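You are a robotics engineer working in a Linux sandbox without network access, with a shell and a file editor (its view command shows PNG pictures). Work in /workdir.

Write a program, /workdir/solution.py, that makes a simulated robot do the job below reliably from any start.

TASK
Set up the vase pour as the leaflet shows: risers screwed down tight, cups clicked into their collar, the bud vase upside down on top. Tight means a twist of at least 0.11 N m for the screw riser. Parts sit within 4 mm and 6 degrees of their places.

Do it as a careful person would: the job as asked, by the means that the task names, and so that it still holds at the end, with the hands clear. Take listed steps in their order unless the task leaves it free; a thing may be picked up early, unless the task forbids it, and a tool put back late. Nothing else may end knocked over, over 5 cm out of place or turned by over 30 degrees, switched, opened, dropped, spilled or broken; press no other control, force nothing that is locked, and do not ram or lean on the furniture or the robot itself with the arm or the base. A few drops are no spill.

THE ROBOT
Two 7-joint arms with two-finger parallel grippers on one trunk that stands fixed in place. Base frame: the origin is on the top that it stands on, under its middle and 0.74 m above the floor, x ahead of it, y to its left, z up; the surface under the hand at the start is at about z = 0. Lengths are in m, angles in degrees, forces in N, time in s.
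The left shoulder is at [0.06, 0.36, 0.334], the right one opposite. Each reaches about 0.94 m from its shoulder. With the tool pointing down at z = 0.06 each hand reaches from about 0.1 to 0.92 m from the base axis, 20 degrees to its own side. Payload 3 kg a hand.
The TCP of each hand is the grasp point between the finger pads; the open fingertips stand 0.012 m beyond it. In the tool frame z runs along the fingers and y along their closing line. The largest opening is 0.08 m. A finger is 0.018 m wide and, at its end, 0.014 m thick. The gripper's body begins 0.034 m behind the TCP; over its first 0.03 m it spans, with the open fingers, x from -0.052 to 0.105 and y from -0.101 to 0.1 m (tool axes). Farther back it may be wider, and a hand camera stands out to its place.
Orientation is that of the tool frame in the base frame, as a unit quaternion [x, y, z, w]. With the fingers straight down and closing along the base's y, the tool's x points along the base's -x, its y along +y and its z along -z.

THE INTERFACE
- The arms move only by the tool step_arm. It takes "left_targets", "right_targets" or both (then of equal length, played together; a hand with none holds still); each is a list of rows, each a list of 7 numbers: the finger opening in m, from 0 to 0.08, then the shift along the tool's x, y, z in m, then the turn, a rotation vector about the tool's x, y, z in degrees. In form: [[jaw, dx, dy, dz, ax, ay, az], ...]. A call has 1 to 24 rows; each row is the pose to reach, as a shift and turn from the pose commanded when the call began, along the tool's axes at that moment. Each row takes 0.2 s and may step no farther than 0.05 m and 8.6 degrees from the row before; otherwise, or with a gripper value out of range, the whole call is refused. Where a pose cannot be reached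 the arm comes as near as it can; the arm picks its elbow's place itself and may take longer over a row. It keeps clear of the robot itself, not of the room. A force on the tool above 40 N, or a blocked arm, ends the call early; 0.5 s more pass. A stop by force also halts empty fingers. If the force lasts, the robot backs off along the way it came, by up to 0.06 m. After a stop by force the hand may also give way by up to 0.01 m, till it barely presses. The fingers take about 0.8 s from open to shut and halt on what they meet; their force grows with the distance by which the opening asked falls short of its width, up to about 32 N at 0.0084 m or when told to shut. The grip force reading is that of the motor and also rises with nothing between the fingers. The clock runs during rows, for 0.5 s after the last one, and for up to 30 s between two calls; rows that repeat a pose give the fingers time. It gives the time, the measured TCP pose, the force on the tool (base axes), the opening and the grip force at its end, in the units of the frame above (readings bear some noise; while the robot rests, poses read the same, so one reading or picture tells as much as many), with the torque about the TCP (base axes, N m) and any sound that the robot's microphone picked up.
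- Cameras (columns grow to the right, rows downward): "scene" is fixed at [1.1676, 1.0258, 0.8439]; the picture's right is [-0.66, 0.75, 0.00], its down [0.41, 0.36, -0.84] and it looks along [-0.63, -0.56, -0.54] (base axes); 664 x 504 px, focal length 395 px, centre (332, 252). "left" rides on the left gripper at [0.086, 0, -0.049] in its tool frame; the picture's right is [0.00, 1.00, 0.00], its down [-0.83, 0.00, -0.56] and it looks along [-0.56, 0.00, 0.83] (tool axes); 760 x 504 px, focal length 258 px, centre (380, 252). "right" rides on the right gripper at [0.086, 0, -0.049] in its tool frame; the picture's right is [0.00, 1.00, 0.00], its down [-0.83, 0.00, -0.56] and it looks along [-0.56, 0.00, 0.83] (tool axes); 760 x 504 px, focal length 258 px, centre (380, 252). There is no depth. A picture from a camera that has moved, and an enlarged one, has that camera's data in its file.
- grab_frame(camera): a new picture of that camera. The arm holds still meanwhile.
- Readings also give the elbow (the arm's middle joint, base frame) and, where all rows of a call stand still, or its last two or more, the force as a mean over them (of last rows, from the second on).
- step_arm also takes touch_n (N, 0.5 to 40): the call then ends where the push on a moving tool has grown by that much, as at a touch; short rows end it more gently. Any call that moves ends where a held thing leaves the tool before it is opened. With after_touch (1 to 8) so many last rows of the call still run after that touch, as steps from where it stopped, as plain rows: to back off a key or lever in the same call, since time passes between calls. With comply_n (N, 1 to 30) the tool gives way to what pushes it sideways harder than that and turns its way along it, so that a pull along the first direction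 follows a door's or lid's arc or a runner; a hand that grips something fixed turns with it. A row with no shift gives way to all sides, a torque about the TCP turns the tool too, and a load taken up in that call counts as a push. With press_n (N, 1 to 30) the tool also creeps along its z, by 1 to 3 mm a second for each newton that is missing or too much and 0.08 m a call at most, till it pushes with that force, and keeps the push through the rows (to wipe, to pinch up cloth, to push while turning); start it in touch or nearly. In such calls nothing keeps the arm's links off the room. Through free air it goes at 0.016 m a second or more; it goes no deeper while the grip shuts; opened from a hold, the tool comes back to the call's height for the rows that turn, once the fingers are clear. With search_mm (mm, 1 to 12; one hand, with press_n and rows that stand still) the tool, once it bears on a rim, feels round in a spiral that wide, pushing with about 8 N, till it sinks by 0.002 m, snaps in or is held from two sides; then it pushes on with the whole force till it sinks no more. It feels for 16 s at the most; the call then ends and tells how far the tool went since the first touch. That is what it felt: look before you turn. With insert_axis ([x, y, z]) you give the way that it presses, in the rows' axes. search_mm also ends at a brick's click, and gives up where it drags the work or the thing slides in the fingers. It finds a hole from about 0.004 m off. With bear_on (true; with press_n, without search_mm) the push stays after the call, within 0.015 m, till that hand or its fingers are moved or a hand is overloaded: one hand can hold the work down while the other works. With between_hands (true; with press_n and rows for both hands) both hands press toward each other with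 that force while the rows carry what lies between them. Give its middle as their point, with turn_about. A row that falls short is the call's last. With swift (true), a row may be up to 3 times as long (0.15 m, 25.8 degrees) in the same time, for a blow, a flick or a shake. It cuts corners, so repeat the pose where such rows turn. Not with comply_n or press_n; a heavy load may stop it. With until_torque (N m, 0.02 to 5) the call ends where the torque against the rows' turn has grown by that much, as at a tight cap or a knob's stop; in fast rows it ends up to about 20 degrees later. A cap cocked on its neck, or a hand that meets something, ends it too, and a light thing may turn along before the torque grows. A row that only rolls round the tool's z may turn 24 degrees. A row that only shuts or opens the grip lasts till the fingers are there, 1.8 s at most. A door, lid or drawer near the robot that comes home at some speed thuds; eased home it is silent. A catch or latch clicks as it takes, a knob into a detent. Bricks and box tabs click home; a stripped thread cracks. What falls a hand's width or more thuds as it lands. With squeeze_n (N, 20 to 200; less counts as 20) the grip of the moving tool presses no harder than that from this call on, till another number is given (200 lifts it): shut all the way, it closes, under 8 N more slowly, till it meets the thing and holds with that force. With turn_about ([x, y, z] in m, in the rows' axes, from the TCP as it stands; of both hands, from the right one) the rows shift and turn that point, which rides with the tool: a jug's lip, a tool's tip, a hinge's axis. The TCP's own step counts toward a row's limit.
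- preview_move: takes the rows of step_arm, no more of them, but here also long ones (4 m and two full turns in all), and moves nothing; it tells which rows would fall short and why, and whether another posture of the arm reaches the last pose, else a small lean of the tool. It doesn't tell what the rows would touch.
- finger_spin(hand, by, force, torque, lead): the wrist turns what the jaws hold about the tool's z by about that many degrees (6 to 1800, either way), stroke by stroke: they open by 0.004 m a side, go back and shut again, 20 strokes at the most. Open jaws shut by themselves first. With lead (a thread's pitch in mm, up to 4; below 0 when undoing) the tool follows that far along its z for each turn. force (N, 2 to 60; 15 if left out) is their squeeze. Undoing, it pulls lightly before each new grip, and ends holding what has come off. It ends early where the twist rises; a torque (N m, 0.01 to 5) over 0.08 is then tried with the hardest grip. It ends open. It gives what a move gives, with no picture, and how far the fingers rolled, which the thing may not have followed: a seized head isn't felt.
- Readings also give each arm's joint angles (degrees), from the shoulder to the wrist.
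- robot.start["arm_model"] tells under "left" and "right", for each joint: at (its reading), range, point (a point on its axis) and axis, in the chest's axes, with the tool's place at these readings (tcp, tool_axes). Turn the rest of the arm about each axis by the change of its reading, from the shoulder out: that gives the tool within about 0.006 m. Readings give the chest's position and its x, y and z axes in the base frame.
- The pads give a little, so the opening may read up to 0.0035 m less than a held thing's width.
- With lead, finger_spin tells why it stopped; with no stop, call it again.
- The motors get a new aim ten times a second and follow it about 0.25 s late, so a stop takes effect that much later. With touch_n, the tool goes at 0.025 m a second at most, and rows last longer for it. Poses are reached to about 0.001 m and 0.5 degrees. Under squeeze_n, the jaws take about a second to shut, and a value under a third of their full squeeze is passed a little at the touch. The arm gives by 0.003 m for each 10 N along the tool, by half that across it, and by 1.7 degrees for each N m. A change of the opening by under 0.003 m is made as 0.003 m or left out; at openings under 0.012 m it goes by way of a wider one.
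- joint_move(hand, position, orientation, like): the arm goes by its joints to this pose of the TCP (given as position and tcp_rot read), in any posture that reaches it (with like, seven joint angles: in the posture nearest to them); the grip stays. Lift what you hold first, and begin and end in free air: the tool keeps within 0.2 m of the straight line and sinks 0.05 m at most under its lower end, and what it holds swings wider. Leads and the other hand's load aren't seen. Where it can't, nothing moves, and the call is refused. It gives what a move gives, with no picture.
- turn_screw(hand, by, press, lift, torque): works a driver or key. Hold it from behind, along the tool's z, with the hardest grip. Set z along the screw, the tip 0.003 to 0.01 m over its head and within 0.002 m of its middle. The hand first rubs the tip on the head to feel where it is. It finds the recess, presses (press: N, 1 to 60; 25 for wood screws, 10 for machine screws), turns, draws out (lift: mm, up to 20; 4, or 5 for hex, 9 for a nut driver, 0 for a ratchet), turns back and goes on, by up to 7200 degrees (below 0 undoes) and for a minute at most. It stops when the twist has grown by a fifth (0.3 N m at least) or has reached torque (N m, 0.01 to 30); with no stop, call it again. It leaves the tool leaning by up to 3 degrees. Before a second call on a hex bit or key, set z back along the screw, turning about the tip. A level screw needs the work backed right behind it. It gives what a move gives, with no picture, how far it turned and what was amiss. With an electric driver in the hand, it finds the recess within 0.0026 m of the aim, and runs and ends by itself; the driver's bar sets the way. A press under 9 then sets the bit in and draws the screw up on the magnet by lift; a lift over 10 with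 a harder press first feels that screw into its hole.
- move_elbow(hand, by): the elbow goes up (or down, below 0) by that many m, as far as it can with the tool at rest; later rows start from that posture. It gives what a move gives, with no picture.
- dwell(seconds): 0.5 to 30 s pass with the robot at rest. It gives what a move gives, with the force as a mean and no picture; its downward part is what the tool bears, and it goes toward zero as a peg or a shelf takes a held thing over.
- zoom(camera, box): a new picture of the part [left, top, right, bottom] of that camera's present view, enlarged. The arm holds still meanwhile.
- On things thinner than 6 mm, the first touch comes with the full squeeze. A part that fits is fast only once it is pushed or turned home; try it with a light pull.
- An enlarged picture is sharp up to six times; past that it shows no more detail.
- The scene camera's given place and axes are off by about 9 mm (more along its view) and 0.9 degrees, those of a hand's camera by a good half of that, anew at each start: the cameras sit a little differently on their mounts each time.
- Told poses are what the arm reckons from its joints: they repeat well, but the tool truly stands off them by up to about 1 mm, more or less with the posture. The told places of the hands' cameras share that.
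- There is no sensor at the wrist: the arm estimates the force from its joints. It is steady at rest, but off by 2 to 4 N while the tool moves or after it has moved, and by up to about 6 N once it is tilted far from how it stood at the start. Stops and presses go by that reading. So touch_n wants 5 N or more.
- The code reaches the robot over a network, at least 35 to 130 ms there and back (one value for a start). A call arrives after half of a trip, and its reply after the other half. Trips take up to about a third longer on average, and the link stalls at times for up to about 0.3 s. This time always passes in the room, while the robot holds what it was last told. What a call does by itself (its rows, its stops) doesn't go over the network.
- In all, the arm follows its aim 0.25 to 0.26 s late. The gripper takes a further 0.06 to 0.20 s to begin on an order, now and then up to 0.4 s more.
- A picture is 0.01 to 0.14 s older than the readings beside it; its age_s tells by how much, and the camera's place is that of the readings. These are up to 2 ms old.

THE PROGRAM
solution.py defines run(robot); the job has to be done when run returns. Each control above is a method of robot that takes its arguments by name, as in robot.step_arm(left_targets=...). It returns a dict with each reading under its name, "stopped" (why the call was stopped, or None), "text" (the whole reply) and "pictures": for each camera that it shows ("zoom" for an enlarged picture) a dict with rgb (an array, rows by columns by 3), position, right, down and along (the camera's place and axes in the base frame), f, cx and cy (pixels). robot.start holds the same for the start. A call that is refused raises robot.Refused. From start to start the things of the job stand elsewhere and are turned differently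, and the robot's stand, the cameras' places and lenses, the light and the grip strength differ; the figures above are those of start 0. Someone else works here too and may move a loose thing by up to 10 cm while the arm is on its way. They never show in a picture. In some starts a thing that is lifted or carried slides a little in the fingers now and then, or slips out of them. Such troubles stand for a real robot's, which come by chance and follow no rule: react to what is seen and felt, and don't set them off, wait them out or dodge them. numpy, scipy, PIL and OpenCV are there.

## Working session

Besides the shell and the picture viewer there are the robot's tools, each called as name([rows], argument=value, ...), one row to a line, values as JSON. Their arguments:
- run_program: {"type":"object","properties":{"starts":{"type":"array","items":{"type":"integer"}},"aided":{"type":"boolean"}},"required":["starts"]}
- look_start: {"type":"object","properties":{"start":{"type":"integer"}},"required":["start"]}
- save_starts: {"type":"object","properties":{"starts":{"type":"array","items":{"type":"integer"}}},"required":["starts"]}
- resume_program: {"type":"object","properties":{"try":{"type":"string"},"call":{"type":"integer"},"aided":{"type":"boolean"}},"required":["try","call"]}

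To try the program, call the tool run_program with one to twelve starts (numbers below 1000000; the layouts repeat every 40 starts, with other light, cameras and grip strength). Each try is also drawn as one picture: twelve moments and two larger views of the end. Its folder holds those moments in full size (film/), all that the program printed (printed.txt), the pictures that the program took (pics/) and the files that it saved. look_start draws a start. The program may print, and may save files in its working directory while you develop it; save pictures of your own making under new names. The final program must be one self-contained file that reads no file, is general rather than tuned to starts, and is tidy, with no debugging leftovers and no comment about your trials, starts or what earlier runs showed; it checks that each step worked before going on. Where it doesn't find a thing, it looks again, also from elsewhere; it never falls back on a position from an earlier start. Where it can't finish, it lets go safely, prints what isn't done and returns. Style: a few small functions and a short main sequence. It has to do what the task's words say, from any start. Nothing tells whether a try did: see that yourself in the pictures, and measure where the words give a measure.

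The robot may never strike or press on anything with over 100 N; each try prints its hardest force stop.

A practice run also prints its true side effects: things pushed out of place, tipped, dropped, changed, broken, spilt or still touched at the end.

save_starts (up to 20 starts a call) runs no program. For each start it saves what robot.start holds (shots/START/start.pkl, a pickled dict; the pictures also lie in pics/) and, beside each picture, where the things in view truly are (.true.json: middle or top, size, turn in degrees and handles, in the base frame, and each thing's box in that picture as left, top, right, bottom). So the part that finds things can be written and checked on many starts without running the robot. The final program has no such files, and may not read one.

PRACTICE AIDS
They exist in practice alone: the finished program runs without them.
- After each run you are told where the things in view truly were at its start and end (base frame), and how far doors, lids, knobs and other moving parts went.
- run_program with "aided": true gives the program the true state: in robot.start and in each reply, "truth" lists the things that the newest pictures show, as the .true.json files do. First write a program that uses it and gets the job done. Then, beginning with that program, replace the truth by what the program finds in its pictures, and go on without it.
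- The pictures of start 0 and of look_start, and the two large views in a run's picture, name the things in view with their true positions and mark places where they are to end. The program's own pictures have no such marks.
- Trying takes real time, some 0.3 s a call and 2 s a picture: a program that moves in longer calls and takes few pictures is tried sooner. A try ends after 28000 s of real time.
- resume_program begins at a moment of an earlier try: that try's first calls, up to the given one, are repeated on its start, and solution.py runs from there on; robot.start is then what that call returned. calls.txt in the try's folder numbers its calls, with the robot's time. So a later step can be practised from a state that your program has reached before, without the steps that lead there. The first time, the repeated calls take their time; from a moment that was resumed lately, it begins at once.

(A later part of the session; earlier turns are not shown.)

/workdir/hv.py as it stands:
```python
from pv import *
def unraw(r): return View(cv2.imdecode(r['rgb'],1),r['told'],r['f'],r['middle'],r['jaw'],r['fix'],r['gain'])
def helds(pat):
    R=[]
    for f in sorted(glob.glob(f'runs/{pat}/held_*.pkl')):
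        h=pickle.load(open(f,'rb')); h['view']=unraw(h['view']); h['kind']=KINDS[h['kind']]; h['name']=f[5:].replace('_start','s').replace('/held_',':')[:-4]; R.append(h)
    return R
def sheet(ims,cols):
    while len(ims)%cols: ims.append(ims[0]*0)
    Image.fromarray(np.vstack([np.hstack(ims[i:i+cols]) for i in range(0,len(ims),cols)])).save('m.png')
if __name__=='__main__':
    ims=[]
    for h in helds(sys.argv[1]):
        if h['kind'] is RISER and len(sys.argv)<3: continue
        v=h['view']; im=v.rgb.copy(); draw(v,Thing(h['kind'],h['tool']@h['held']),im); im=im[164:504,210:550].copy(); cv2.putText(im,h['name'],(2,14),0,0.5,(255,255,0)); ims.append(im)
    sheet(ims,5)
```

```bash
cd /workdir; sed -n '/^def vacated/,$p' src/e_see.py; grep -n "slide_between" t*.py hv.py | cut -c1-120
```

```text
def vacated(thing, view, hider=None):
    """Whether the bare ground shows where a thing should be; hider is a thing in front of it."""
    own = view.masks["grey" if thing.kind is CANVAS else thing.kind.paint]
    bare = view.clear & (view.masks["wood"] | view.masks["grey"]) & 1 - (view.coloured | own)
    if hider:
        cv2.fillConvexPoly(bare, cv2.convexHull(view.project(hider.skin).astype(np.int32)), 0)
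    return view.sample(bare, apply(thing.T, 0.7 * thing.kind.skin)).mean() > 0.2


def rested(kind, rot, spot):
    """The pose in which a thing that is turned by rot just touches the ground at the height of spot."""
    return pose(spot - Z * (kind.skin @ rot[2]).min(), rot)


def resting_turns(kind):
    if kind.round:
        return [axes(Z), axes(-Z)][:1 if kind is RISER else 2] + [axes(heading(a)) for a in range(0, 360, 20)]
    yaws = range(-135, -44, 5) if kind is LEAFLET else range(0, 180, 6)
    return [turn(Z, a) @ axes(up).T for a in yaws for up in ((Z, Y, X) if kind is LEVEL else (Z,))]


def search(kind, count, views, known=(), ground=0.0, free=FLAT_MOTION, least=0.4, doubt=lambda thing: 0):
    """Finds up to count things of a kind anywhere on the desk, apart from the known ones."""
    z = ground + min(0.016, 1.4 * kind.half.min())
    grid = floor_grid((0.05, 0.9), (-0.72, 0.72), z, 0.003)
    span = 0.003 * (int(kind.reach / 0.003) + 4)
    patch = floor_grid((-span, span + 0.001), (-span, span + 0.001), z, 0.003)
    taken, rays = occupied(views, kind.paint, grid), outline(views, kind.paint)
    rests, scores, found = [rested(kind, rot, Z * ground) for rot in resting_turns(kind)], [], []
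    for thing in known:
        taken[(thing.kind.paint == kind.paint) & (thing.distance(grid + Z * (thing.middle[2] - z)) < 0)] = 0
    for T in rests:
        gap = Thing(kind, T).distance(patch)
        core, halo = gap < 0, (gap > 0.003) & (gap < 0.012)
        scores.append(cv2.filter2D(taken, -1, core / core.sum() - 0.6 * halo / halo.sum(), borderType=cv2.BORDER_CONSTANT))
    scores = np.array(scores)
    for thing in known:
        scores[:, thing.distance(grid) < 0] = 0
    for _ in range(count + 6):
        _, row, col = np.unravel_index(scores.argmax(), scores.shape)
        window = np.s_[max(row - 4, 0):row + 5, max(col - 4, 0):col + 5]
        local = scores[(slice(None), *window)].reshape(len(rests), -1)
        if len(found) == count or local.max() < 0.15:
            break
        starts = [shifted(rests[k], grid[window].reshape(-1, 3)[local[k].argmax()] * [1, 1, 0])
                  for k in np.argsort(-local.max(1))[:10] if local[k].max() > 0.7 * local.max()]
        best, backing = best_fit(kind, starts, views, rays, free, doubt)
        scores[:, np.linalg.norm(grid - grid[row, col], axis=2) < max(0.015, 0.25 * kind.reach)] = 0
        apart = all(thing.distance(best.middle) > 0.4 * kind.half.min() for thing in [*known, *found])
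        if backing - doubt(best) > least and apart:
            found.append(best)
            scores[:, best.distance(grid) < 0.004] = 0
    return found


# ---------------------------------------------------------------- watching what is held

SLIDES = np.array([pose((x / 1000, 0, z / 1000), turn(Y, a))
                   for x, z, a in product(range(-14, 15), range(-14, 15), range(-21, 22, 3))])
LONG_SLIDE = 0.025  # How far a thing is taken to have sunk if none of the slides matches.


def creases(thing, view):
    """Points on the rims and flanks of a thing that a view shows, and the way in which each edge runs."""
    around, found = np.array([heading(a) for a in range(0, 360, 9)]), []
    for piece in thing.kind.pieces:
        rims = [apply(thing.T, np.clip(around * 1.7, -1, 1) * (x, y, 0) + r * around + z * Z) for z, x, y, r, _ in piece]
        hull = np.vstack(rims)[cv2.convexHull(np.float32(view.project(np.vstack(rims))), returnPoints=False)[:, 0]]
        for loop in (*rims, hull):
            found += [np.linspace((a, b - a), (b, b - a), 1 + int(np.linalg.norm(b - a) / 0.003), endpoint=False)
                      for a, b in zip(loop, np.roll(loop, 1, 0)) if loop is not hull or abs((b - a) @ thing.axis) > 0.001]
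    points, tangents = np.vstack(found).transpose(1, 0, 2)
    sight = points + np.multiply.outer((0.002, 0.005, 0.01, 0.02, 0.04), unit(view.eye - points))
    shown = (thing.distance(sight).min(0) > -0.0004) | (thing.kind is VASE)
    return points[shown], tangents[shown]


def edge_strength(view, points, slopes):
    """For sets of points, how plainly the view shows an edge through each that has its slope (in eighths of a half turn)."""
    image = np.log(cv2.GaussianBlur(view.rgb.astype(np.float32), (0, 0), 1.2) + 15)
    gradient = np.stack([cv2.Sobel(image, -1, *order, scale=1 / 8) for order in ((1, 0), (0, 1))], -1)
    strength = np.zeros(points.shape[:2])
    for slope in set(slopes):
        along, across = np.abs(gradient @ np.float32(turn(Z, 22.5 * slope)[:2, :2])).max(2).transpose(2, 0, 1)
        edges = np.where(view.clear, 1 - 1 / (1 + 25 * np.maximum(across - along, 0)), np.float32(0.1))
        strength[:, slopes == slope] = view.sample(cv2.GaussianBlur(edges, (0, 0), 1.2), points[:, slopes == slope])
    return strength


def slide_between(held, before, after):
    """How a thing has slid between the pads from one view to the next, and by how far; all in the tool frame."""
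    down = -(after.told @ inverse(MOUNT))[2, :3]
    before, after = replace(before, told=MOUNT), replace(after, told=MOUNT)
    points, tangents = creases(held, before)
    slopes = np.round(bearing((before.project(points + 0.01 * tangents) - before.project(points)).T) / 22.5) % 8
    beside = points + np.multiply.outer(np.linspace(-0.0025, 0.0025, 21), unit(np.cross(tangents, points - before.eye)))
    strength = edge_strength(before, beside, slopes)
    points, weights = beside[strength.argmax(0), np.arange(len(points))], strength.max(0) ** 2
    moved = carried(beads(points, 0), SLIDES)[..., :3]
    distances = np.linalg.norm(moved - points, axis=2).mean(1)
    matches = edge_strength(after, moved, slopes) @ weights / weights.sum()
    best = np.argmax(matches - 28 * distances)
    if matches[best] < 0.5 * np.average(strength.max(0), weights=weights):
        return pose(LONG_SLIDE * down * (X + Z)), LONG_SLIDE
    return SLIDES[best], distances[best]
t28.py:6:    t0=time.time(); S,d=slide_between(held,g,v); th=Thing(held.kind,S@held.T)
```

```bash
cd /workdir && cp solution.py /tmp/solution_v37.py && rm -rf /tmp/src_v37 && cp -r src /tmp/src_v37 && wc -l src/* && cat src/e_see.py && cat t28.py
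```

```text
   120 src/a_geom.py
    73 src/b_kin.py
    99 src/c_shape.py
   163 src/d_cam.py
   215 src/e_see.py
   154 src/f_world.py
   232 src/g_arm.py
   176 src/h_survey.py
   328 src/i_handle.py
   136 src/j_canvas.py
   272 src/k_job.py
    48 src/x_base.py
    16 src/x_cal.py
   103 src/x_dev.py
    23 src/x_e1.py
    15 src/x_e2.py
  2173 total


# ---------------------------------------------------------------- finding things in pictures

def outline(views, paint):
    """Rays through the outlines of a paint's patches: eye, direction, outward normal and angular length of each."""
    found = [np.zeros((0, 10))]
    for view in views:
        inside = cv2.erode(view.clear, np.ones((7, 7)), borderValue=0)
        for contour in cv2.findContours(view.masks[paint], cv2.RETR_LIST, cv2.CHAIN_APPROX_NONE)[0]:
            pixels = contour[:, 0]
            if len(pixels) > 30:
                chord = unit(np.roll(pixels, -3, 0) - np.roll(pixels, 3, 0))
                edge = pixels + 0.45 * chord[:, ::-1] * [-1, 1]
                rays = view.rays(edge)
                normals = unit(np.cross(rays, view.rays(edge + chord)))
                table = np.column_stack([np.tile(view.eye, (len(rays), 1)), rays, normals, np.full(len(rays), 1 / view.f)])
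                found.append(table[inside[pixels[:, 1], pixels[:, 0]] > 0])
    return np.vstack(found)


def rays_near(thing, rays, most):
    off = np.linalg.norm(np.cross(thing.middle - rays[:, :3], rays[:, 3:6]), axis=1)
    near = rays[off < thing.kind.reach + 0.015]
    stride = 1 + len(near) // most
    return near[::stride] * np.r_[np.ones(9), stride]


def grazes(thing, rays):
    """For outline rays: their nearest point to the thing, and their gap to it (large if it faces away)."""
    eyes, directions, normals = rays[:, :3], rays[:, 3:6], rays[:, 6:9]
    points = eyes + directions * np.sum((thing.middle - eyes) * directions, 1, keepdims=True)
    for span, count in ((1, 21), (0.1, 7), (0.025, 7)):
        along = points[:, None] + directions[:, None] * np.linspace(-span, span, count)[:, None] * thing.kind.reach
        gaps = thing.distance(along)
        points = along[np.arange(len(rays)), gaps.argmin(1)]
    facing = thing.distance(points + 0.004 * normals) - thing.distance(points - 0.004 * normals) > 0.002
    return points, np.where(facing, gaps.min(1), 1)


def fit(thing, rays, free=ANY_MOTION, scales=(8, 6, 4, 3, 2, 1.5, 1, 1)):
    """A copy of a thing, moved by the motions in free till the outline rays graze it."""
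    for scale in np.array(scales) / 1000:
        near = rays_near(thing, rays, 400 if scale > 0.0015 else 1200)
        points, gaps = grazes(thing, near)
        J = np.hstack([near[:, 6:9], np.cross(points - thing.middle, near[:, 6:9])])
        weights = 1 / (1 + (gaps / scale) ** 2) ** 2
        damping = np.diag([1, 1, 1] + [thing.kind.reach ** 2] * 3) / 2
        v = free.T @ np.linalg.solve(free @ (J.T * weights @ J + damping) @ free.T, free @ (J.T @ (weights * gaps)))
        thing = Thing(thing.kind, pose(thing.middle + v[:3], nudge(v)[:3, :3] @ thing.T[:3, :3]))
    return thing


def support(thing, views, rays):
    """The share of a thing's outline that the views bear out."""
    expected = 0.05
    for view in views:
        hull = cv2.convexHull(view.project(thing.skin).astype(np.int32))
        expected += np.sum(cv2.polylines(np.zeros_like(view.clear), [hull], True, 1) & view.clear) / view.f
    near = rays_near(thing, rays, 2000)
    return np.sum(near[:, 9] * np.exp(-(grazes(thing, near)[1] / (0.0014 + 0.006 * thing.kind.reach)) ** 2)) / expected


def best_fit(kind, starts, views, rays, free, doubt=lambda thing: 0):
    """The best of the fits from several starting poses, and its support; doubt counts against a fit."""
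    fits = [fit(Thing(kind, T), rays, free) for T in starts]
    return max(((thing, support(thing, views, rays)) for thing in fits), key=lambda pair: pair[1] - doubt(pair[0]))


def settled(thing):
    """The nearest pose in which a thing would stand or lie on level ground."""
    kind, up = thing.kind, thing.T[2, :3]
    if kind.round and abs(up[2]) < 0.7:
        rests = [unit(unit(up * (X + Y)) + Z * slope) for slope in np.arange(-0.2, 0.2, 0.004)]
        rest = max(rests, key=lambda rest: (kind.skin @ rest).min())
    else:
        rest = max([X, Y, Z, -X, -Y, -Z], key=lambda rest: rest @ up)
    return thing.T @ pose(rot=turn(np.cross(rest, up), angle(rest, up)))


def refit(thing, views, doubt=None):
    """A thing fitted anew, resting level if that suits the views, and its support; in doubt also the other way round."""
    kind, rays = thing.kind, outline(views, thing.kind.paint)
    if doubt and kind.round:
        best, backing = best_fit(kind, [thing.T, thing.T @ FLIP], views, rays, ANY_MOTION,
                                 lambda fitted: doubt(fitted) + 0.04 * (fitted.axis @ thing.axis < 0))
    else:
        best, backing = best_fit(kind, [thing.T], views, rays, ANY_MOTION)
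    level, level_backing = best_fit(kind, [settled(best)], views, rays, LEVEL_MOTION)
    share = (0.85 if angle(best.axis, level.axis) < 6 else 0.96) if kind.round else 0.94
    return (level, level_backing) if level_backing > share * backing else (best, backing)


def lacks_vial(level, views):
    """Whether the views look at the face of the level that is taken for its top, and no vial shows there."""
    face = apply(level.T, floor_grid((-0.012, 0.013), (-0.003, 0.004), LEVEL.height / 2, 0.003))
    facing = [view for view in views if angle(view.eye - level.middle, level.axis) < 70]
    return facing and all(view.sample(view.masks["yellow"], face).mean() < 0.1 for view in facing)


def occupied(views, paint, points):
    """How surely each point lies in something of this paint; a view in which other parts hide it has no say."""
    votes, voters = 0, 0
    for view in views:
        others = view.coloured | view.masks["grey"] * (paint == "board")
        votes = votes + view.sample(view.clear & view.masks[paint], points).astype(np.float32)
        voters = voters + view.sample(view.clear & (view.masks[paint] | 1 - others), points).astype(np.float32)
    return np.where(voters >= 2, (votes / np.maximum(voters, 1)) ** 3, 0.3)


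def vacated(thing, view, hider=None):
    """Whether the bare ground shows where a thing should be; hider is a thing in front of it."""
    own = view.masks["grey" if thing.kind is CANVAS else thing.kind.paint]
    bare = view.clear & (view.masks["wood"] | view.masks["grey"]) & 1 - (view.coloured | own)
    if hider:
        cv2.fillConvexPoly(bare, cv2.convexHull(view.project(hider.skin).astype(np.int32)), 0)
    return view.sample(bare, apply(thing.T, 0.7 * thing.kind.skin)).mean() > 0.2


def rested(kind, rot, spot):
    """The pose in which a thing that is turned by rot just touches the ground at the height of spot."""
    return pose(spot - Z * (kind.skin @ rot[2]).min(), rot)


def resting_turns(kind):
    if kind.round:
        return [axes(Z), axes(-Z)][:1 if kind is RISER else 2] + [axes(heading(a)) for a in range(0, 360, 20)]
    yaws = range(-135, -44, 5) if kind is LEAFLET else range(0, 180, 6)
    return [turn(Z, a) @ axes(up).T for a in yaws for up in ((Z, Y, X) if kind is LEVEL else (Z,))]


def search(kind, count, views, known=(), ground=0.0, free=FLAT_MOTION, least=0.4, doubt=lambda thing: 0):
    """Finds up to count things of a kind anywhere on the desk, apart from the known ones."""
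    z = ground + min(0.016, 1.4 * kind.half.min())
    grid = floor_grid((0.05, 0.9), (-0.72, 0.72), z, 0.003)
    span = 0.003 * (int(kind.reach / 0.003) + 4)
    patch = floor_grid((-span, span + 0.001), (-span, span + 0.001), z, 0.003)
    taken, rays = occupied(views, kind.paint, grid), outline(views, kind.paint)
    rests, scores, found = [rested(kind, rot, Z * ground) for rot in resting_turns(kind)], [], []
    for thing in known:
        taken[(thing.kind.paint == kind.paint) & (thing.distance(grid + Z * (thing.middle[2] - z)) < 0)] = 0
    for T in rests:
        gap = Thing(kind, T).distance(patch)
        core, halo = gap < 0, (gap > 0.003) & (gap < 0.012)
        scores.append(cv2.filter2D(taken, -1, core / core.sum() - 0.6 * halo / halo.sum(), borderType=cv2.BORDER_CONSTANT))
    scores = np.array(scores)
    for thing in known:
        scores[:, thing.distance(grid) < 0] = 0
    for _ in range(count + 6):
        _, row, col = np.unravel_index(scores.argmax(), scores.shape)
        window = np.s_[max(row - 4, 0):row + 5, max(col - 4, 0):col + 5]
        local = scores[(slice(None), *window)].reshape(len(rests), -1)
        if len(found) == count or local.max() < 0.15:
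            break
        starts = [shifted(rests[k], grid[window].reshape(-1, 3)[local[k].argmax()] * [1, 1, 0])
                  for k in np.argsort(-local.max(1))[:10] if local[k].max() > 0.7 * local.max()]
        best, backing = best_fit(kind, starts, views, rays, free, doubt)
        scores[:, np.linalg.norm(grid - grid[row, col], axis=2) < max(0.015, 0.25 * kind.reach)] = 0
        apart = all(thing.distance(best.middle) > 0.4 * kind.half.min() for thing in [*known, *found])
        if backing - doubt(best) > least and apart:
            found.append(best)
            scores[:, best.distance(grid) < 0.004] = 0
    return found


# ---------------------------------------------------------------- watching what is held

SLIDES = np.array([pose((x / 1000, 0, z / 1000), turn(Y, a))
                   for x, z, a in product(range(-14, 15), range(-14, 15), range(-21, 22, 3))])
LONG_SLIDE = 0.025  # How far a thing is taken to have sunk if none of the slides matches.


def creases(thing, view):
    """Points on the rims and flanks of a thing that a view shows, and the way in which each edge runs."""
    around, found = np.array([heading(a) for a in range(0, 360, 9)]), []
    for piece in thing.kind.pieces:
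        rims = [apply(thing.T, np.clip(around * 1.7, -1, 1) * (x, y, 0) + r * around + z * Z) for z, x, y, r, _ in piece]
        hull = np.vstack(rims)[cv2.convexHull(np.float32(view.project(np.vstack(rims))), returnPoints=False)[:, 0]]
        for loop in (*rims, hull):
            found += [np.linspace((a, b - a), (b, b - a), 1 + int(np.linalg.norm(b - a) / 0.003), endpoint=False)
                      for a, b in zip(loop, np.roll(loop, 1, 0)) if loop is not hull or abs((b - a) @ thing.axis) > 0.001]
    points, tangents = np.vstack(found).transpose(1, 0, 2)
    sight = points + np.multiply.outer((0.002, 0.005, 0.01, 0.02, 0.04), unit(view.eye - points))
    shown = (thing.distance(sight).min(0) > -0.0004) | (thing.kind is VASE)
    return points[shown], tangents[shown]


def edge_strength(view, points, slopes):
    """For sets of points, how plainly the view shows an edge through each that has its slope (in eighths of a half turn)."""
    image = np.log(cv2.GaussianBlur(view.rgb.astype(np.float32), (0, 0), 1.2) + 15)
    gradient = np.stack([cv2.Sobel(image, -1, *order, scale=1 / 8) for order in ((1, 0), (0, 1))], -1)
    strength = np.zeros(points.shape[:2])
    for slope in set(slopes):
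        along, across = np.abs(gradient @ np.float32(turn(Z, 22.5 * slope)[:2, :2])).max(2).transpose(2, 0, 1)
        edges = np.where(view.clear, 1 - 1 / (1 + 25 * np.maximum(across - along, 0)), np.float32(0.1))
        strength[:, slopes == slope] = view.sample(cv2.GaussianBlur(edges, (0, 0), 1.2), points[:, slopes == slope])
    return strength


def slide_between(held, before, after):
    """How a thing has slid between the pads from one view to the next, and by how far; all in the tool frame."""
    down = -(after.told @ inverse(MOUNT))[2, :3]
    before, after = replace(before, told=MOUNT), replace(after, told=MOUNT)
    points, tangents = creases(held, before)
    slopes = np.round(bearing((before.project(points + 0.01 * tangents) - before.project(points)).T) / 22.5) % 8
    beside = points + np.multiply.outer(np.linspace(-0.0025, 0.0025, 21), unit(np.cross(tangents, points - before.eye)))
    strength = edge_strength(before, beside, slopes)
    points, weights = beside[strength.argmax(0), np.arange(len(points))], strength.max(0) ** 2
    moved = carried(beads(points, 0), SLIDES)[..., :3]
    distances = np.linalg.norm(moved - points, axis=2).mean(1)
    matches = edge_strength(after, moved, slopes) @ weights / weights.sum()
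    best = np.argmax(matches - 28 * distances)
    if matches[best] < 0.5 * np.average(strength.max(0), weights=weights):
        return pose(LONG_SLIDE * down * (X + Z)), LONG_SLIDE
    return SLIDES[best], distances[best]
from hv import *
import time
ims=[]
for h in helds(sys.argv[1]):
    held=Thing(h['kind'],h['grasp']['held']); v=h['view']; g=unraw(h['grasp']['view'])
    t0=time.time(); S,d=slide_between(held,g,v); th=Thing(held.kind,S@held.T)
    ts=np.zeros(3)
    if h['truth'] and h['grasp']['truth']:
        a,b=(apply(inverse(x['tool']),x['truth']['centre']) for x in (h['grasp'],h)); ts=b-a
    if d>0.0018 or np.linalg.norm(ts)>0.002 or len(sys.argv)>2:
        print(h['name'],h['kind'].name,'pitch %.0f'%angle(held.axis,-Z),'d %.1f'%(d*1000),((th.middle-held.middle)[[0,2]]*1000).round(1),'rot %.0f'%np.degrees(np.arcsin(S[0,2])),'true',(ts[[0,2]]*1000).round(1),'ttilt',h['truth'] and h['truth']['tilt'],'t %.1f'%(time.time()-t0))
        for w,t in((g,held),(v,th)):
            im=w.rgb.copy(); w=replace(w,told=MOUNT)
            for p in w.project(creases(t,w)[0]): cv2.circle(im,tuple((p*16).astype(int).tolist()),14,(0,255,255),-1,cv2.LINE_AA,4)
            im=cv2.resize(im[144:504,200:560],(270,270),interpolation=cv2.INTER_AREA); cv2.putText(im,h['name'],(2,14),0,0.5,(255,255,0)); ims.append(im)
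if ims: sheet(ims,6)
```

```bash
cd /workdir && cat src/i_handle.py && cat hv.py
```

```text
# ---------------------------------------------------------------- picking and placing

# Heights above a part's foot at which it is gripped from its top, and from its side.
END_GRIP = {RISER: 0.022, SLIM: 0.095, WIDE: 0.058, COLLAR: 0.0245, VASE: 0.085, LEVEL: 0.016}
SIDE_GRIPS = {RISER: (0.022, 0.027), SLIM: (0.07, 0.088, 0.05, 0.102, 0.025), WIDE: (0.025, 0.045), COLLAR: (0.008,),
              VASE: (0.059, 0.074, 0.044, 0.022), LEVEL: (0.016, 0.024)}
STANDING_TILTS = {RISER: (0, 8, -8, 16, -16)}
HOVER, SHOVE_JAW = 0.02, 0.012


def grip_at(kind, height, pitch, short=0.003):
    """The tool in a thing's frame, a little short of its axis at height; at pitch 0 it comes from the thing's top."""
    return pose(Z * (height - kind.height / 2), downward(0, pitch)) @ pose(-Z * short)


def side_grips(kind):
    """Grips across a thing's axis, each with its cost; shallow ones and those from foot to top come last."""
    pitches = np.arange(-180, 180, 7.5)
    grips = [(grip_at(kind, height, pitch, short), cost + 0.2 * rank ** 2) for short, cost in ((-0.002, 0), (0.003, 0.8))
             for rank, height in enumerate(SIDE_GRIPS[kind]) for pitch in pitches]
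    grips += [(grip_at(kind, height, pitch, 0.008), 2.5 + 0.2 * rank ** 2)
              for rank, height in enumerate(SIDE_GRIPS[kind]) for pitch in (75, 90, 105, -75, -90, -105)]
    if kind is LEVEL:
        grips += [(pose(rot=turn(X, 90)) @ grip_at(kind, kind.height / 2, pitch, short), cost)
                  for short, cost in ((0.012, 1), (0.0145, 4)) for pitch in pitches]
    return grips + [(pose(X * 0.003, axes(-X, side * Y)), 3.5) for side in (-1, 1) if kind is RISER]


def grips_for(thing):
    """The grips that suit the way a thing rests, each with its cost."""
    kind, grips = thing.kind, side_grips(thing.kind)
    if thing.axis[2] > 0.9:
        from_top = [(grip_at(kind, END_GRIP[kind], pitch), abs(pitch) / 12) for pitch in (0, 10, -10, 20, -20, 30, -30)]
        grips = from_top + [(grip, cost + 2) for grip, cost in grips[::2]]
    return grips + [(pose(X * along) @ grip, cost + 4) for grip, cost in grips for along in (-0.032, 0.032) if kind is LEVEL]


def opening(kind, grip):
    return min(OPEN, np.ptp(kind.skin @ grip[:3, 1]) + 0.015)


def squeeze(kind):
    return 200 if kind in (RISER, LEVEL) else 20


def like_frames(kind, T):
    """The frames in which a thing fills the same room as in T, each at no cost."""
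    T = pose(T[:3, 3], axes(T[:3, 2], Z + 0.001 * X)) if kind.round else T
    return [(T @ pose(rot=turn(Z, a)), 0) for a in range(0, 360, 15 if kind.round else 180)]


def pick_frames(thing):
    """The frames in which a thing may be gripped; the level also rolls into line with pads that come a little askew."""
    frames = like_frames(thing.kind, thing.T)
    axis, rolls, cost = (X, (-15, 15), 3) if thing.kind is LEVEL else (Z, (-5, 5), 0.5)
    return frames + [(T @ pose(rot=turn(axis, roll)), cost) for T, _ in frames for roll in rolls if abs(axis @ T[2, :3]) < 0.7]


def near_to(point):
    return lambda spots: -0.15 * np.linalg.norm(spots - point, axis=1)


def resting_frames(arm, thing, liking, tilts):
    """Frames in which a thing rests on a free spot at one of the tilts; leaning and pointing away from the robot cost."""
    radius = max(np.linalg.norm(thing.kind.skin @ turn(Y, tilt)[:2].T, axis=1).max() for tilt in tilts)
    spots = arm.scene.free_spots(thing, radius, liking, arm.chain.points[0])
    if not spots:
        raise Trouble(f"no free spot for the {thing.kind.name}")
    turns = [(turn(Z, yaw) @ turn(Y, tilt), (wrap(tilt, 90) / 12) ** 2) for yaw in range(0, 360, 30) for tilt in tilts]
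    return [(rested(thing.kind, rot, spot), cost + 0.15 * rank - 20 * liked + 0.5 * rot[0, 2])
            for rank, (spot, liked) in enumerate(zip(spots, liking(np.array(spots)))) for rot, cost in turns]


def ranked(arm, frames, grip, balls, without=()):
    """The frames in which the hand has room for a grip, each after its cost, the cheapest first."""
    tools = np.array([T for T, _ in frames]) @ grip
    slant, rise = np.abs(tools[:, 2, 1]), tools[:, 2, 2]
    outward = unit((tools[:, :3, 3] - arm.chain.points[0]) * (X + Y))
    cost = [cost for _, cost in frames] + np.arccos(np.clip(-rise, -1, 1)) ** 2 + 4 * slant + arm.scene.whims(len(frames))
    cost += np.sum((0.15 * tools[:, :3, 0] - 0.5 * tools[:, :3, 2]) * outward, 1)
    palms = carried(PALM, tools)
    possible = np.flatnonzero((slant < 0.4) & (rise < 0.4) & np.all(palms[..., 2] > palms[..., 3], 1))
    if len(possible):
        cost[possible] += arm.scene.risk(carried(balls, tools[possible]), without)
    return sorted(((cost[k], frames[k][0]) for k in possible if np.isfinite(cost[k])), key=lambda pair: pair[0])


def best_reachable(arm, options, grip, balls, lift, without=(), toll=lambda tool: 0):
    """Cost, frame and posture of the best of the ranked frames that the arm can come to and leave."""
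    best = np.inf, None, None
    for cost, frame in options:
        if cost + 0.4 < best[0]:
            tool = frame @ grip
            posture = arm.posture(tool, balls, (-BACK_OFF * tool[:3, 2], lift * Z), without=without)
            if posture is not None and (cost := cost + arm.chain.strain(posture)) < best[0]:
                best = min(best, (cost + toll(tool), frame, posture), key=lambda option: option[0])
    return best


def carry_toll(arm, posture, start, balls, lift, without=()):
    """What it costs to carry a thing from start to a tool pose: the higher above that pose it has to go, the more."""
    def toll(tool):
        above = shifted(tool, lift * Z)
        levels = [level for level in LEVELS[1:-2:2] if level > above[2, 3] - 0.02]
        for level in levels:
            postures = arm.course(posture, start, above, level, (-lift * Z, -lift * Z - BACK_OFF * tool[:3, 2]))
            if postures is None:
                break
            if arm.keeps_off(postures, balls, 0.016, without):
                return 10 * (level - levels[0])
        return 0.5 * len(levels)

    return toll


def plan_pick(arm, thing, goals, depth):
    """The grip, frame and posture with which the arm best takes a thing to bring it to one of the goals."""
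    frames, grips, plans, best = pick_frames(thing), grips_for(thing), [], (np.inf,)
    for grip, cost in grips:
        balls = hand_balls(opening(thing.kind, grip))
        picks = ranked(arm, frames, grip, balls)
        puts = picks and ranked(arm, goals, grip, balls, [thing])
        if puts:
            plans.append((cost + picks[0][0] + puts[0][0], cost, grip, balls, picks, puts))
    for bound, cost, grip, balls, picks, puts in sorted(plans, key=lambda plan: plan[0])[:20]:
        if bound + 0.6 < best[0]:
            pick_cost, frame, posture = best_reachable(arm, picks[:24], grip, balls, LIFT, [thing])
            if pick_cost < np.inf:
                lifted, loaded = shifted(frame @ grip, LIFT * Z), hand_balls(opening(thing.kind, grip), Thing(thing.kind, inverse(grip)))
                toll = carry_toll(arm, posture, lifted, loaded, depth + HOVER, [thing])
                cost += pick_cost + best_reachable(arm, puts[:24], grip, balls, depth + HOVER, [thing], toll)[0]
                best = (cost, grip, frame, posture) if cost < best[0] else best
    if best[0] == np.inf:
        at_goal = not any(ranked(arm, goals, grip, hand_balls(opening(thing.kind, grip)), [thing]) for grip, _ in grips)
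        raise Blocked(f"no room to handle the {thing.kind.name}", goals[0][0][:3, 3] if at_goal else thing.middle)
    return best[1:]


def plan_put(arm, goals, depth):
    """The goal and posture that the arm best takes the held thing to, without turning it more than need be."""
    grip, now = inverse(arm.held.T), arm.T @ arm.held.T
    balls = hand_balls(opening(arm.held.kind, grip))
    goals = [(T, cost + 0.2 * Rotation.from_matrix(now[:3, :3].T @ T[:3, :3]).magnitude() ** 2) for T, cost in goals]
    toll = carry_toll(arm, arm.q, arm.T, hand_balls(arm.width, arm.held), depth + HOVER)
    cost, goal, posture = best_reachable(arm, ranked(arm, goals, grip, balls), grip, balls, depth + HOVER, toll=toll)
    if cost == np.inf:
        raise Blocked(f"no room for the hand at the {arm.held.kind.name}'s place", goals[0][0][:3, 3])
    return goal, posture


def reach_for(arm, thing, tool, posture):
    """Brings the open fingers round a thing, after a last look that it is still there."""
    arm.set_jaw(opening(thing.kind, inverse(thing.T) @ tool))
    arm.approach(tool, posture, -BACK_OFF * tool[:3, 2])
    if vacated(thing, arm.look()):
        raise Trouble(f"the {thing.kind.name} has moved")
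    arm.move(tool, touch_n=8)


def close_on(arm, held):
    """Shuts the fingers on a thing that is posed in the tool frame, and checks their opening."""
    arm.set_jaw(0, squeeze_n=squeeze(held.kind))
    if abs(held.distance(Y * arm.width / 2 + np.outer((-0.006, 0.003, 0.012), Z)).min()) > 0.005:
        raise Trouble(f"the fingers did not close on the {held.kind.name} as they should")


def check_hold(arm, view):
    """Notes how the held thing sits between the pads by now; one that has slid far has to be gripped anew."""
    if arm.grasp:
        slide, distance = slide_between(arm.held, arm.grasp, view)
        squeezed = abs(view.jaw - arm.grasp.jaw)
        arm.held, arm.grasp = Thing(arm.held.kind, slide @ arm.held.T), view if distance < LONG_SLIDE else None
        if distance > 0.003 or squeezed > 0.003:
            raise Trouble(f"the {arm.held.kind.name} has slid in the fingers")


def pick(arm, thing, goals, depth=0.0):
    """Takes up a loose thing in a way that suits the goals; one that slides in the fingers is put back."""
    grip, frame, posture = plan_pick(arm, thing, goals, depth)
    reach_for(arm, thing, frame @ grip, posture)
    held = Thing(thing.kind, inverse(grip))
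    close_on(arm, held)
    arm.held = held
    arm.scene.loose.remove(thing)
    arm.grasp = arm.look()
    arm.move(shifted(arm.T, LIFT * Z))
    try:
        check_hold(arm, arm.look())
    except Trouble:
        touch_down(arm, frame @ grip)
        let_go(arm)
        raise


def hover(arm, goals, depth=0.0, base=None):
    """Carries the held thing over the best of the goals; gives the tool pose that puts it there."""
    goal, posture = plan_put(arm, goals, depth)
    arm.approach(goal @ inverse(arm.held.T), posture, Z * (depth + HOVER))
    view = arm.look()
    check_hold(arm, view)
    if base and vacated(base, view, Thing(arm.held.kind, arm.T @ arm.held.T)):
        raise Trouble(f"the {base.kind.name} has moved")
    return goal @ inverse(arm.held.T)


def touch_down(arm, tool, farther=0.012):
    """Lowers the held thing till it bears, to tool or a little farther; gives how far above tool that was."""
    arm.move(raised(tool, arm.T[2, 3]), step=0.01)
    arm.sink(shifted(tool, -Z * farther))
    return arm.T[2, 3] - tool[2, 3]


def let_go(arm):
    """Opens the fingers, draws them back and notes the thing as loose."""
    held, arm.held = arm.held, None
    thing = Thing(held.kind, arm.T @ held.T)
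    arm.set_jaw(opening(held.kind, inverse(held.T)))
    arm.scene.loose.append(thing)
    back_off(arm)
    return thing


def back_off(arm):
    arm.retreat([-BACK_OFF * arm.T[:3, 2], BACK_OFF * unit(Z - arm.T[:3, 2]), BACK_OFF * Z])


def put_down(arm, goals):
    touch_down(arm, hover(arm, goals), LONG_SLIDE + 0.01)
    thing = let_go(arm)
    thing.T = settled(thing)
    return thing


def set_aside(arm):
    """Puts what is held down nearby: squarely if the grip allows it, or else on an edge from which it sinks to lying."""
    for lean in (0, 8, 16, 24, 36):
        tilts = {0, 180, 90 + lean, 90 - lean, lean - 90, -lean - 90}
        with suppress(Blocked):
            return put_down(arm, resting_frames(arm, arm.held, near_to(arm.T[:3, 3]), tilts))
    raise Trouble(f"no way to put the {arm.held.kind.name} down")


def shift_to_spot(arm, thing, liking, tilts):
    """Sets a thing down on a free spot, with its axis at one of the tilts from upright."""
    goals = resting_frames(arm, thing, liking, tilts)
    pick(arm, thing, goals)
    return put_down(arm, goals)


def turn_over(arm, thing):
    """Sets a thing down a quarter turn nearer to standing on its foot."""
    far = thing.axis[2] < -0.7 or (thing.kind is LEVEL and abs(thing.T[2, 1]) > 0.7)
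    tilts = (90, -90) if far else STANDING_TILTS.get(thing.kind, (0,))
    return shift_to_spot(arm, thing, near_to((2 * thing.middle + arm.scene.pan.middle) / 3), tilts)


def shoves(scene, thing):
    """Unhindered shifts along the ground that give a thing more room, the best first; what lies goes lengthwise."""
    lies = thing.kind is LEVEL or abs(thing.axis[2]) < 0.7
    length = bearing(thing.axis if thing.kind.round else thing.T[:3, 0])
    others = [other for other in scene.obstacles() if other is not thing and other not in scene.boards]
    options, least_inland = [], min(0.07, scene.inland(thing.middle) - 0.005)
    for veer, far in product((0, 8, -8, 180, 172, 188) if lies else range(0, 360, 20), (0.04, 0.07, 0.1)):
        shift = far * heading(length + veer)
        track = thing.skin + Z * 0.002 + np.linspace(0, shift, 8)[:, None]
        gaps = scene.gaps(np.insert(track, 3, 0, 2), [thing])
        if np.all(gaps > np.minimum(gaps[0], 0) - 0.002) and scene.inland(thing.middle + shift) > least_inland:
            before, after = np.min([other.distance(track[[0, -1]]) for other in others], 0).clip(0, 0.035).mean(1)
            options.append((after - before - 0.01 * far, shift))
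    return [shift for gain, shift in sorted(options, key=lambda option: -option[0]) if gain > 0.001]


def shove(arm, thing):
    """Pushes a thing that is too hemmed in for any grip aside with the fingertips."""
    balls = hand_balls(SHOVE_JAW)
    for shift in shoves(arm.scene, thing):
        way = unit(shift)
        behind = thing.middle + way * (((thing.skin - thing.middle) @ way).min() - 0.03)
        behind[2], stroke = thing.skin[:, 2].min() + FINGERTIP, shift + 0.015 * way
        frames = [(pose(behind + Z * lift + np.cross(Z, way) * aside, downward(bearing(way) + yaw, pitch)), 60 * (lift + abs(aside)))
                  for lift, aside in product((0.005, 0.012, 0.022), (0, 0.008, -0.008)) if lift < np.ptp(thing.skin[:, 2]) - 0.003
                  for yaw, pitch in product(range(0, 360, 90), range(-45, 46, 15))]
        for _, tool in ranked(arm, frames, np.eye(4), balls):
            if (posture := arm.posture(tool, balls, (BACK_OFF * Z, stroke), without=[thing])) is not None:
                arm.set_jaw(SHOVE_JAW)
                arm.approach(tool, posture, BACK_OFF * Z)
                arm.move(tool, touch_n=8)
                arm.slide(shifted(tool, stroke), touch_n=8)
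                thing.T = shifted(thing.T, way * max((arm.T - tool)[:3, 3] @ way - 0.015, 0))
                return arm.retreat([BACK_OFF * Z - 0.02 * way, BACK_OFF * Z])
    raise Blocked(f"the {thing.kind.name} cannot be pushed aside", thing.middle)


def make_room(arms, scene, room):
    """Moves the loose thing that most crowds a room to a spot away from it; what was just moved comes last."""
    def crowding(thing):
        return thing.middle[2] - thing.distance(room).min() - (flat_gap(thing.middle, scene.cleared) < 0.015)

    def liking(spots):
        apart = np.linalg.norm(spots[:, None] + Z * thing.kind.height - room, axis=2).min(1)
        return near_to(thing.middle)(spots) + np.minimum(apart - max(0.11, thing.distance(room).min() + 0.07), 0)

    things = [thing for thing in scene.loose if thing.kind is not CANVAS and thing.distance(room).min() < 0.25]
    for thing in sorted(things, key=crowding, reverse=True):
        arm = arm_for(arms, thing.middle)
        tilt = 90 * round(angle(locate(arm, thing).axis, Z) / 90)
        with suppress(Blocked):
            scene.cleared = shift_to_spot(arm, thing, liking, {tilt, -tilt % 360}).middle
            return
        if scene.hems_in(thing):
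            with suppress(Blocked):
                return shove(arm, thing)
    raise Trouble("nothing can be moved out of the way")


def come_over(arm, thing, height, jaw):
    """Brings the fingers, pointing down, over a standing thing; gives the tool pose at height above its foot."""
    grip, balls = grip_at(thing.kind, height, 0, 0), hand_balls(jaw)
    frames = like_frames(thing.kind, pose(thing.middle, axes(Z, thing.T[:3, 0])))
    frames = [(T, 0.2 * np.radians(angle((T @ grip)[:3, 0], arm.T[:3, 0])) ** 2) for T, _ in frames]
    _, frame, posture = best_reachable(arm, ranked(arm, frames, grip, balls, [thing]), grip, balls, LIFT, [thing])
    if frame is None:
        raise Blocked(f"no room over the {thing.kind.name}", thing.middle)
    arm.set_jaw(jaw)
    arm.approach(frame @ grip, posture, Z * 0.035)
    return frame @ grip
from pv import *
def unraw(r): return View(cv2.imdecode(r['rgb'],1),r['told'],r['f'],r['middle'],r['jaw'],r['fix'],r['gain'])
def helds(pat):
    R=[]
    for f in sorted(glob.glob(f'runs/{pat}/held_*.pkl')):
        h=pickle.load(open(f,'rb')); h['view']=unraw(h['view']); h['kind']=KINDS[h['kind']]; h['name']=f[5:].replace('_start','s').replace('/held_',':')[:-4]; R.append(h)
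    return R
def sheet(ims,cols):
    while len(ims)%cols: ims.append(ims[0]*0)
    Image.fromarray(np.vstack([np.hstack(ims[i:i+cols]) for i in range(0,len(ims),cols)])).save('m.png')
if __name__=='__main__':
    ims=[]
    for h in helds(sys.argv[1]):
        if h['kind'] is RISER and len(sys.argv)<3: continue
        v=h['view']; im=v.rgb.copy(); draw(v,Thing(h['kind'],h['tool']@h['held']),im); im=im[164:504,210:550].copy(); cv2.putText(im,h['name'],(2,14),0,0.5,(255,255,0)); ims.append(im)
    sheet(ims,5)
```

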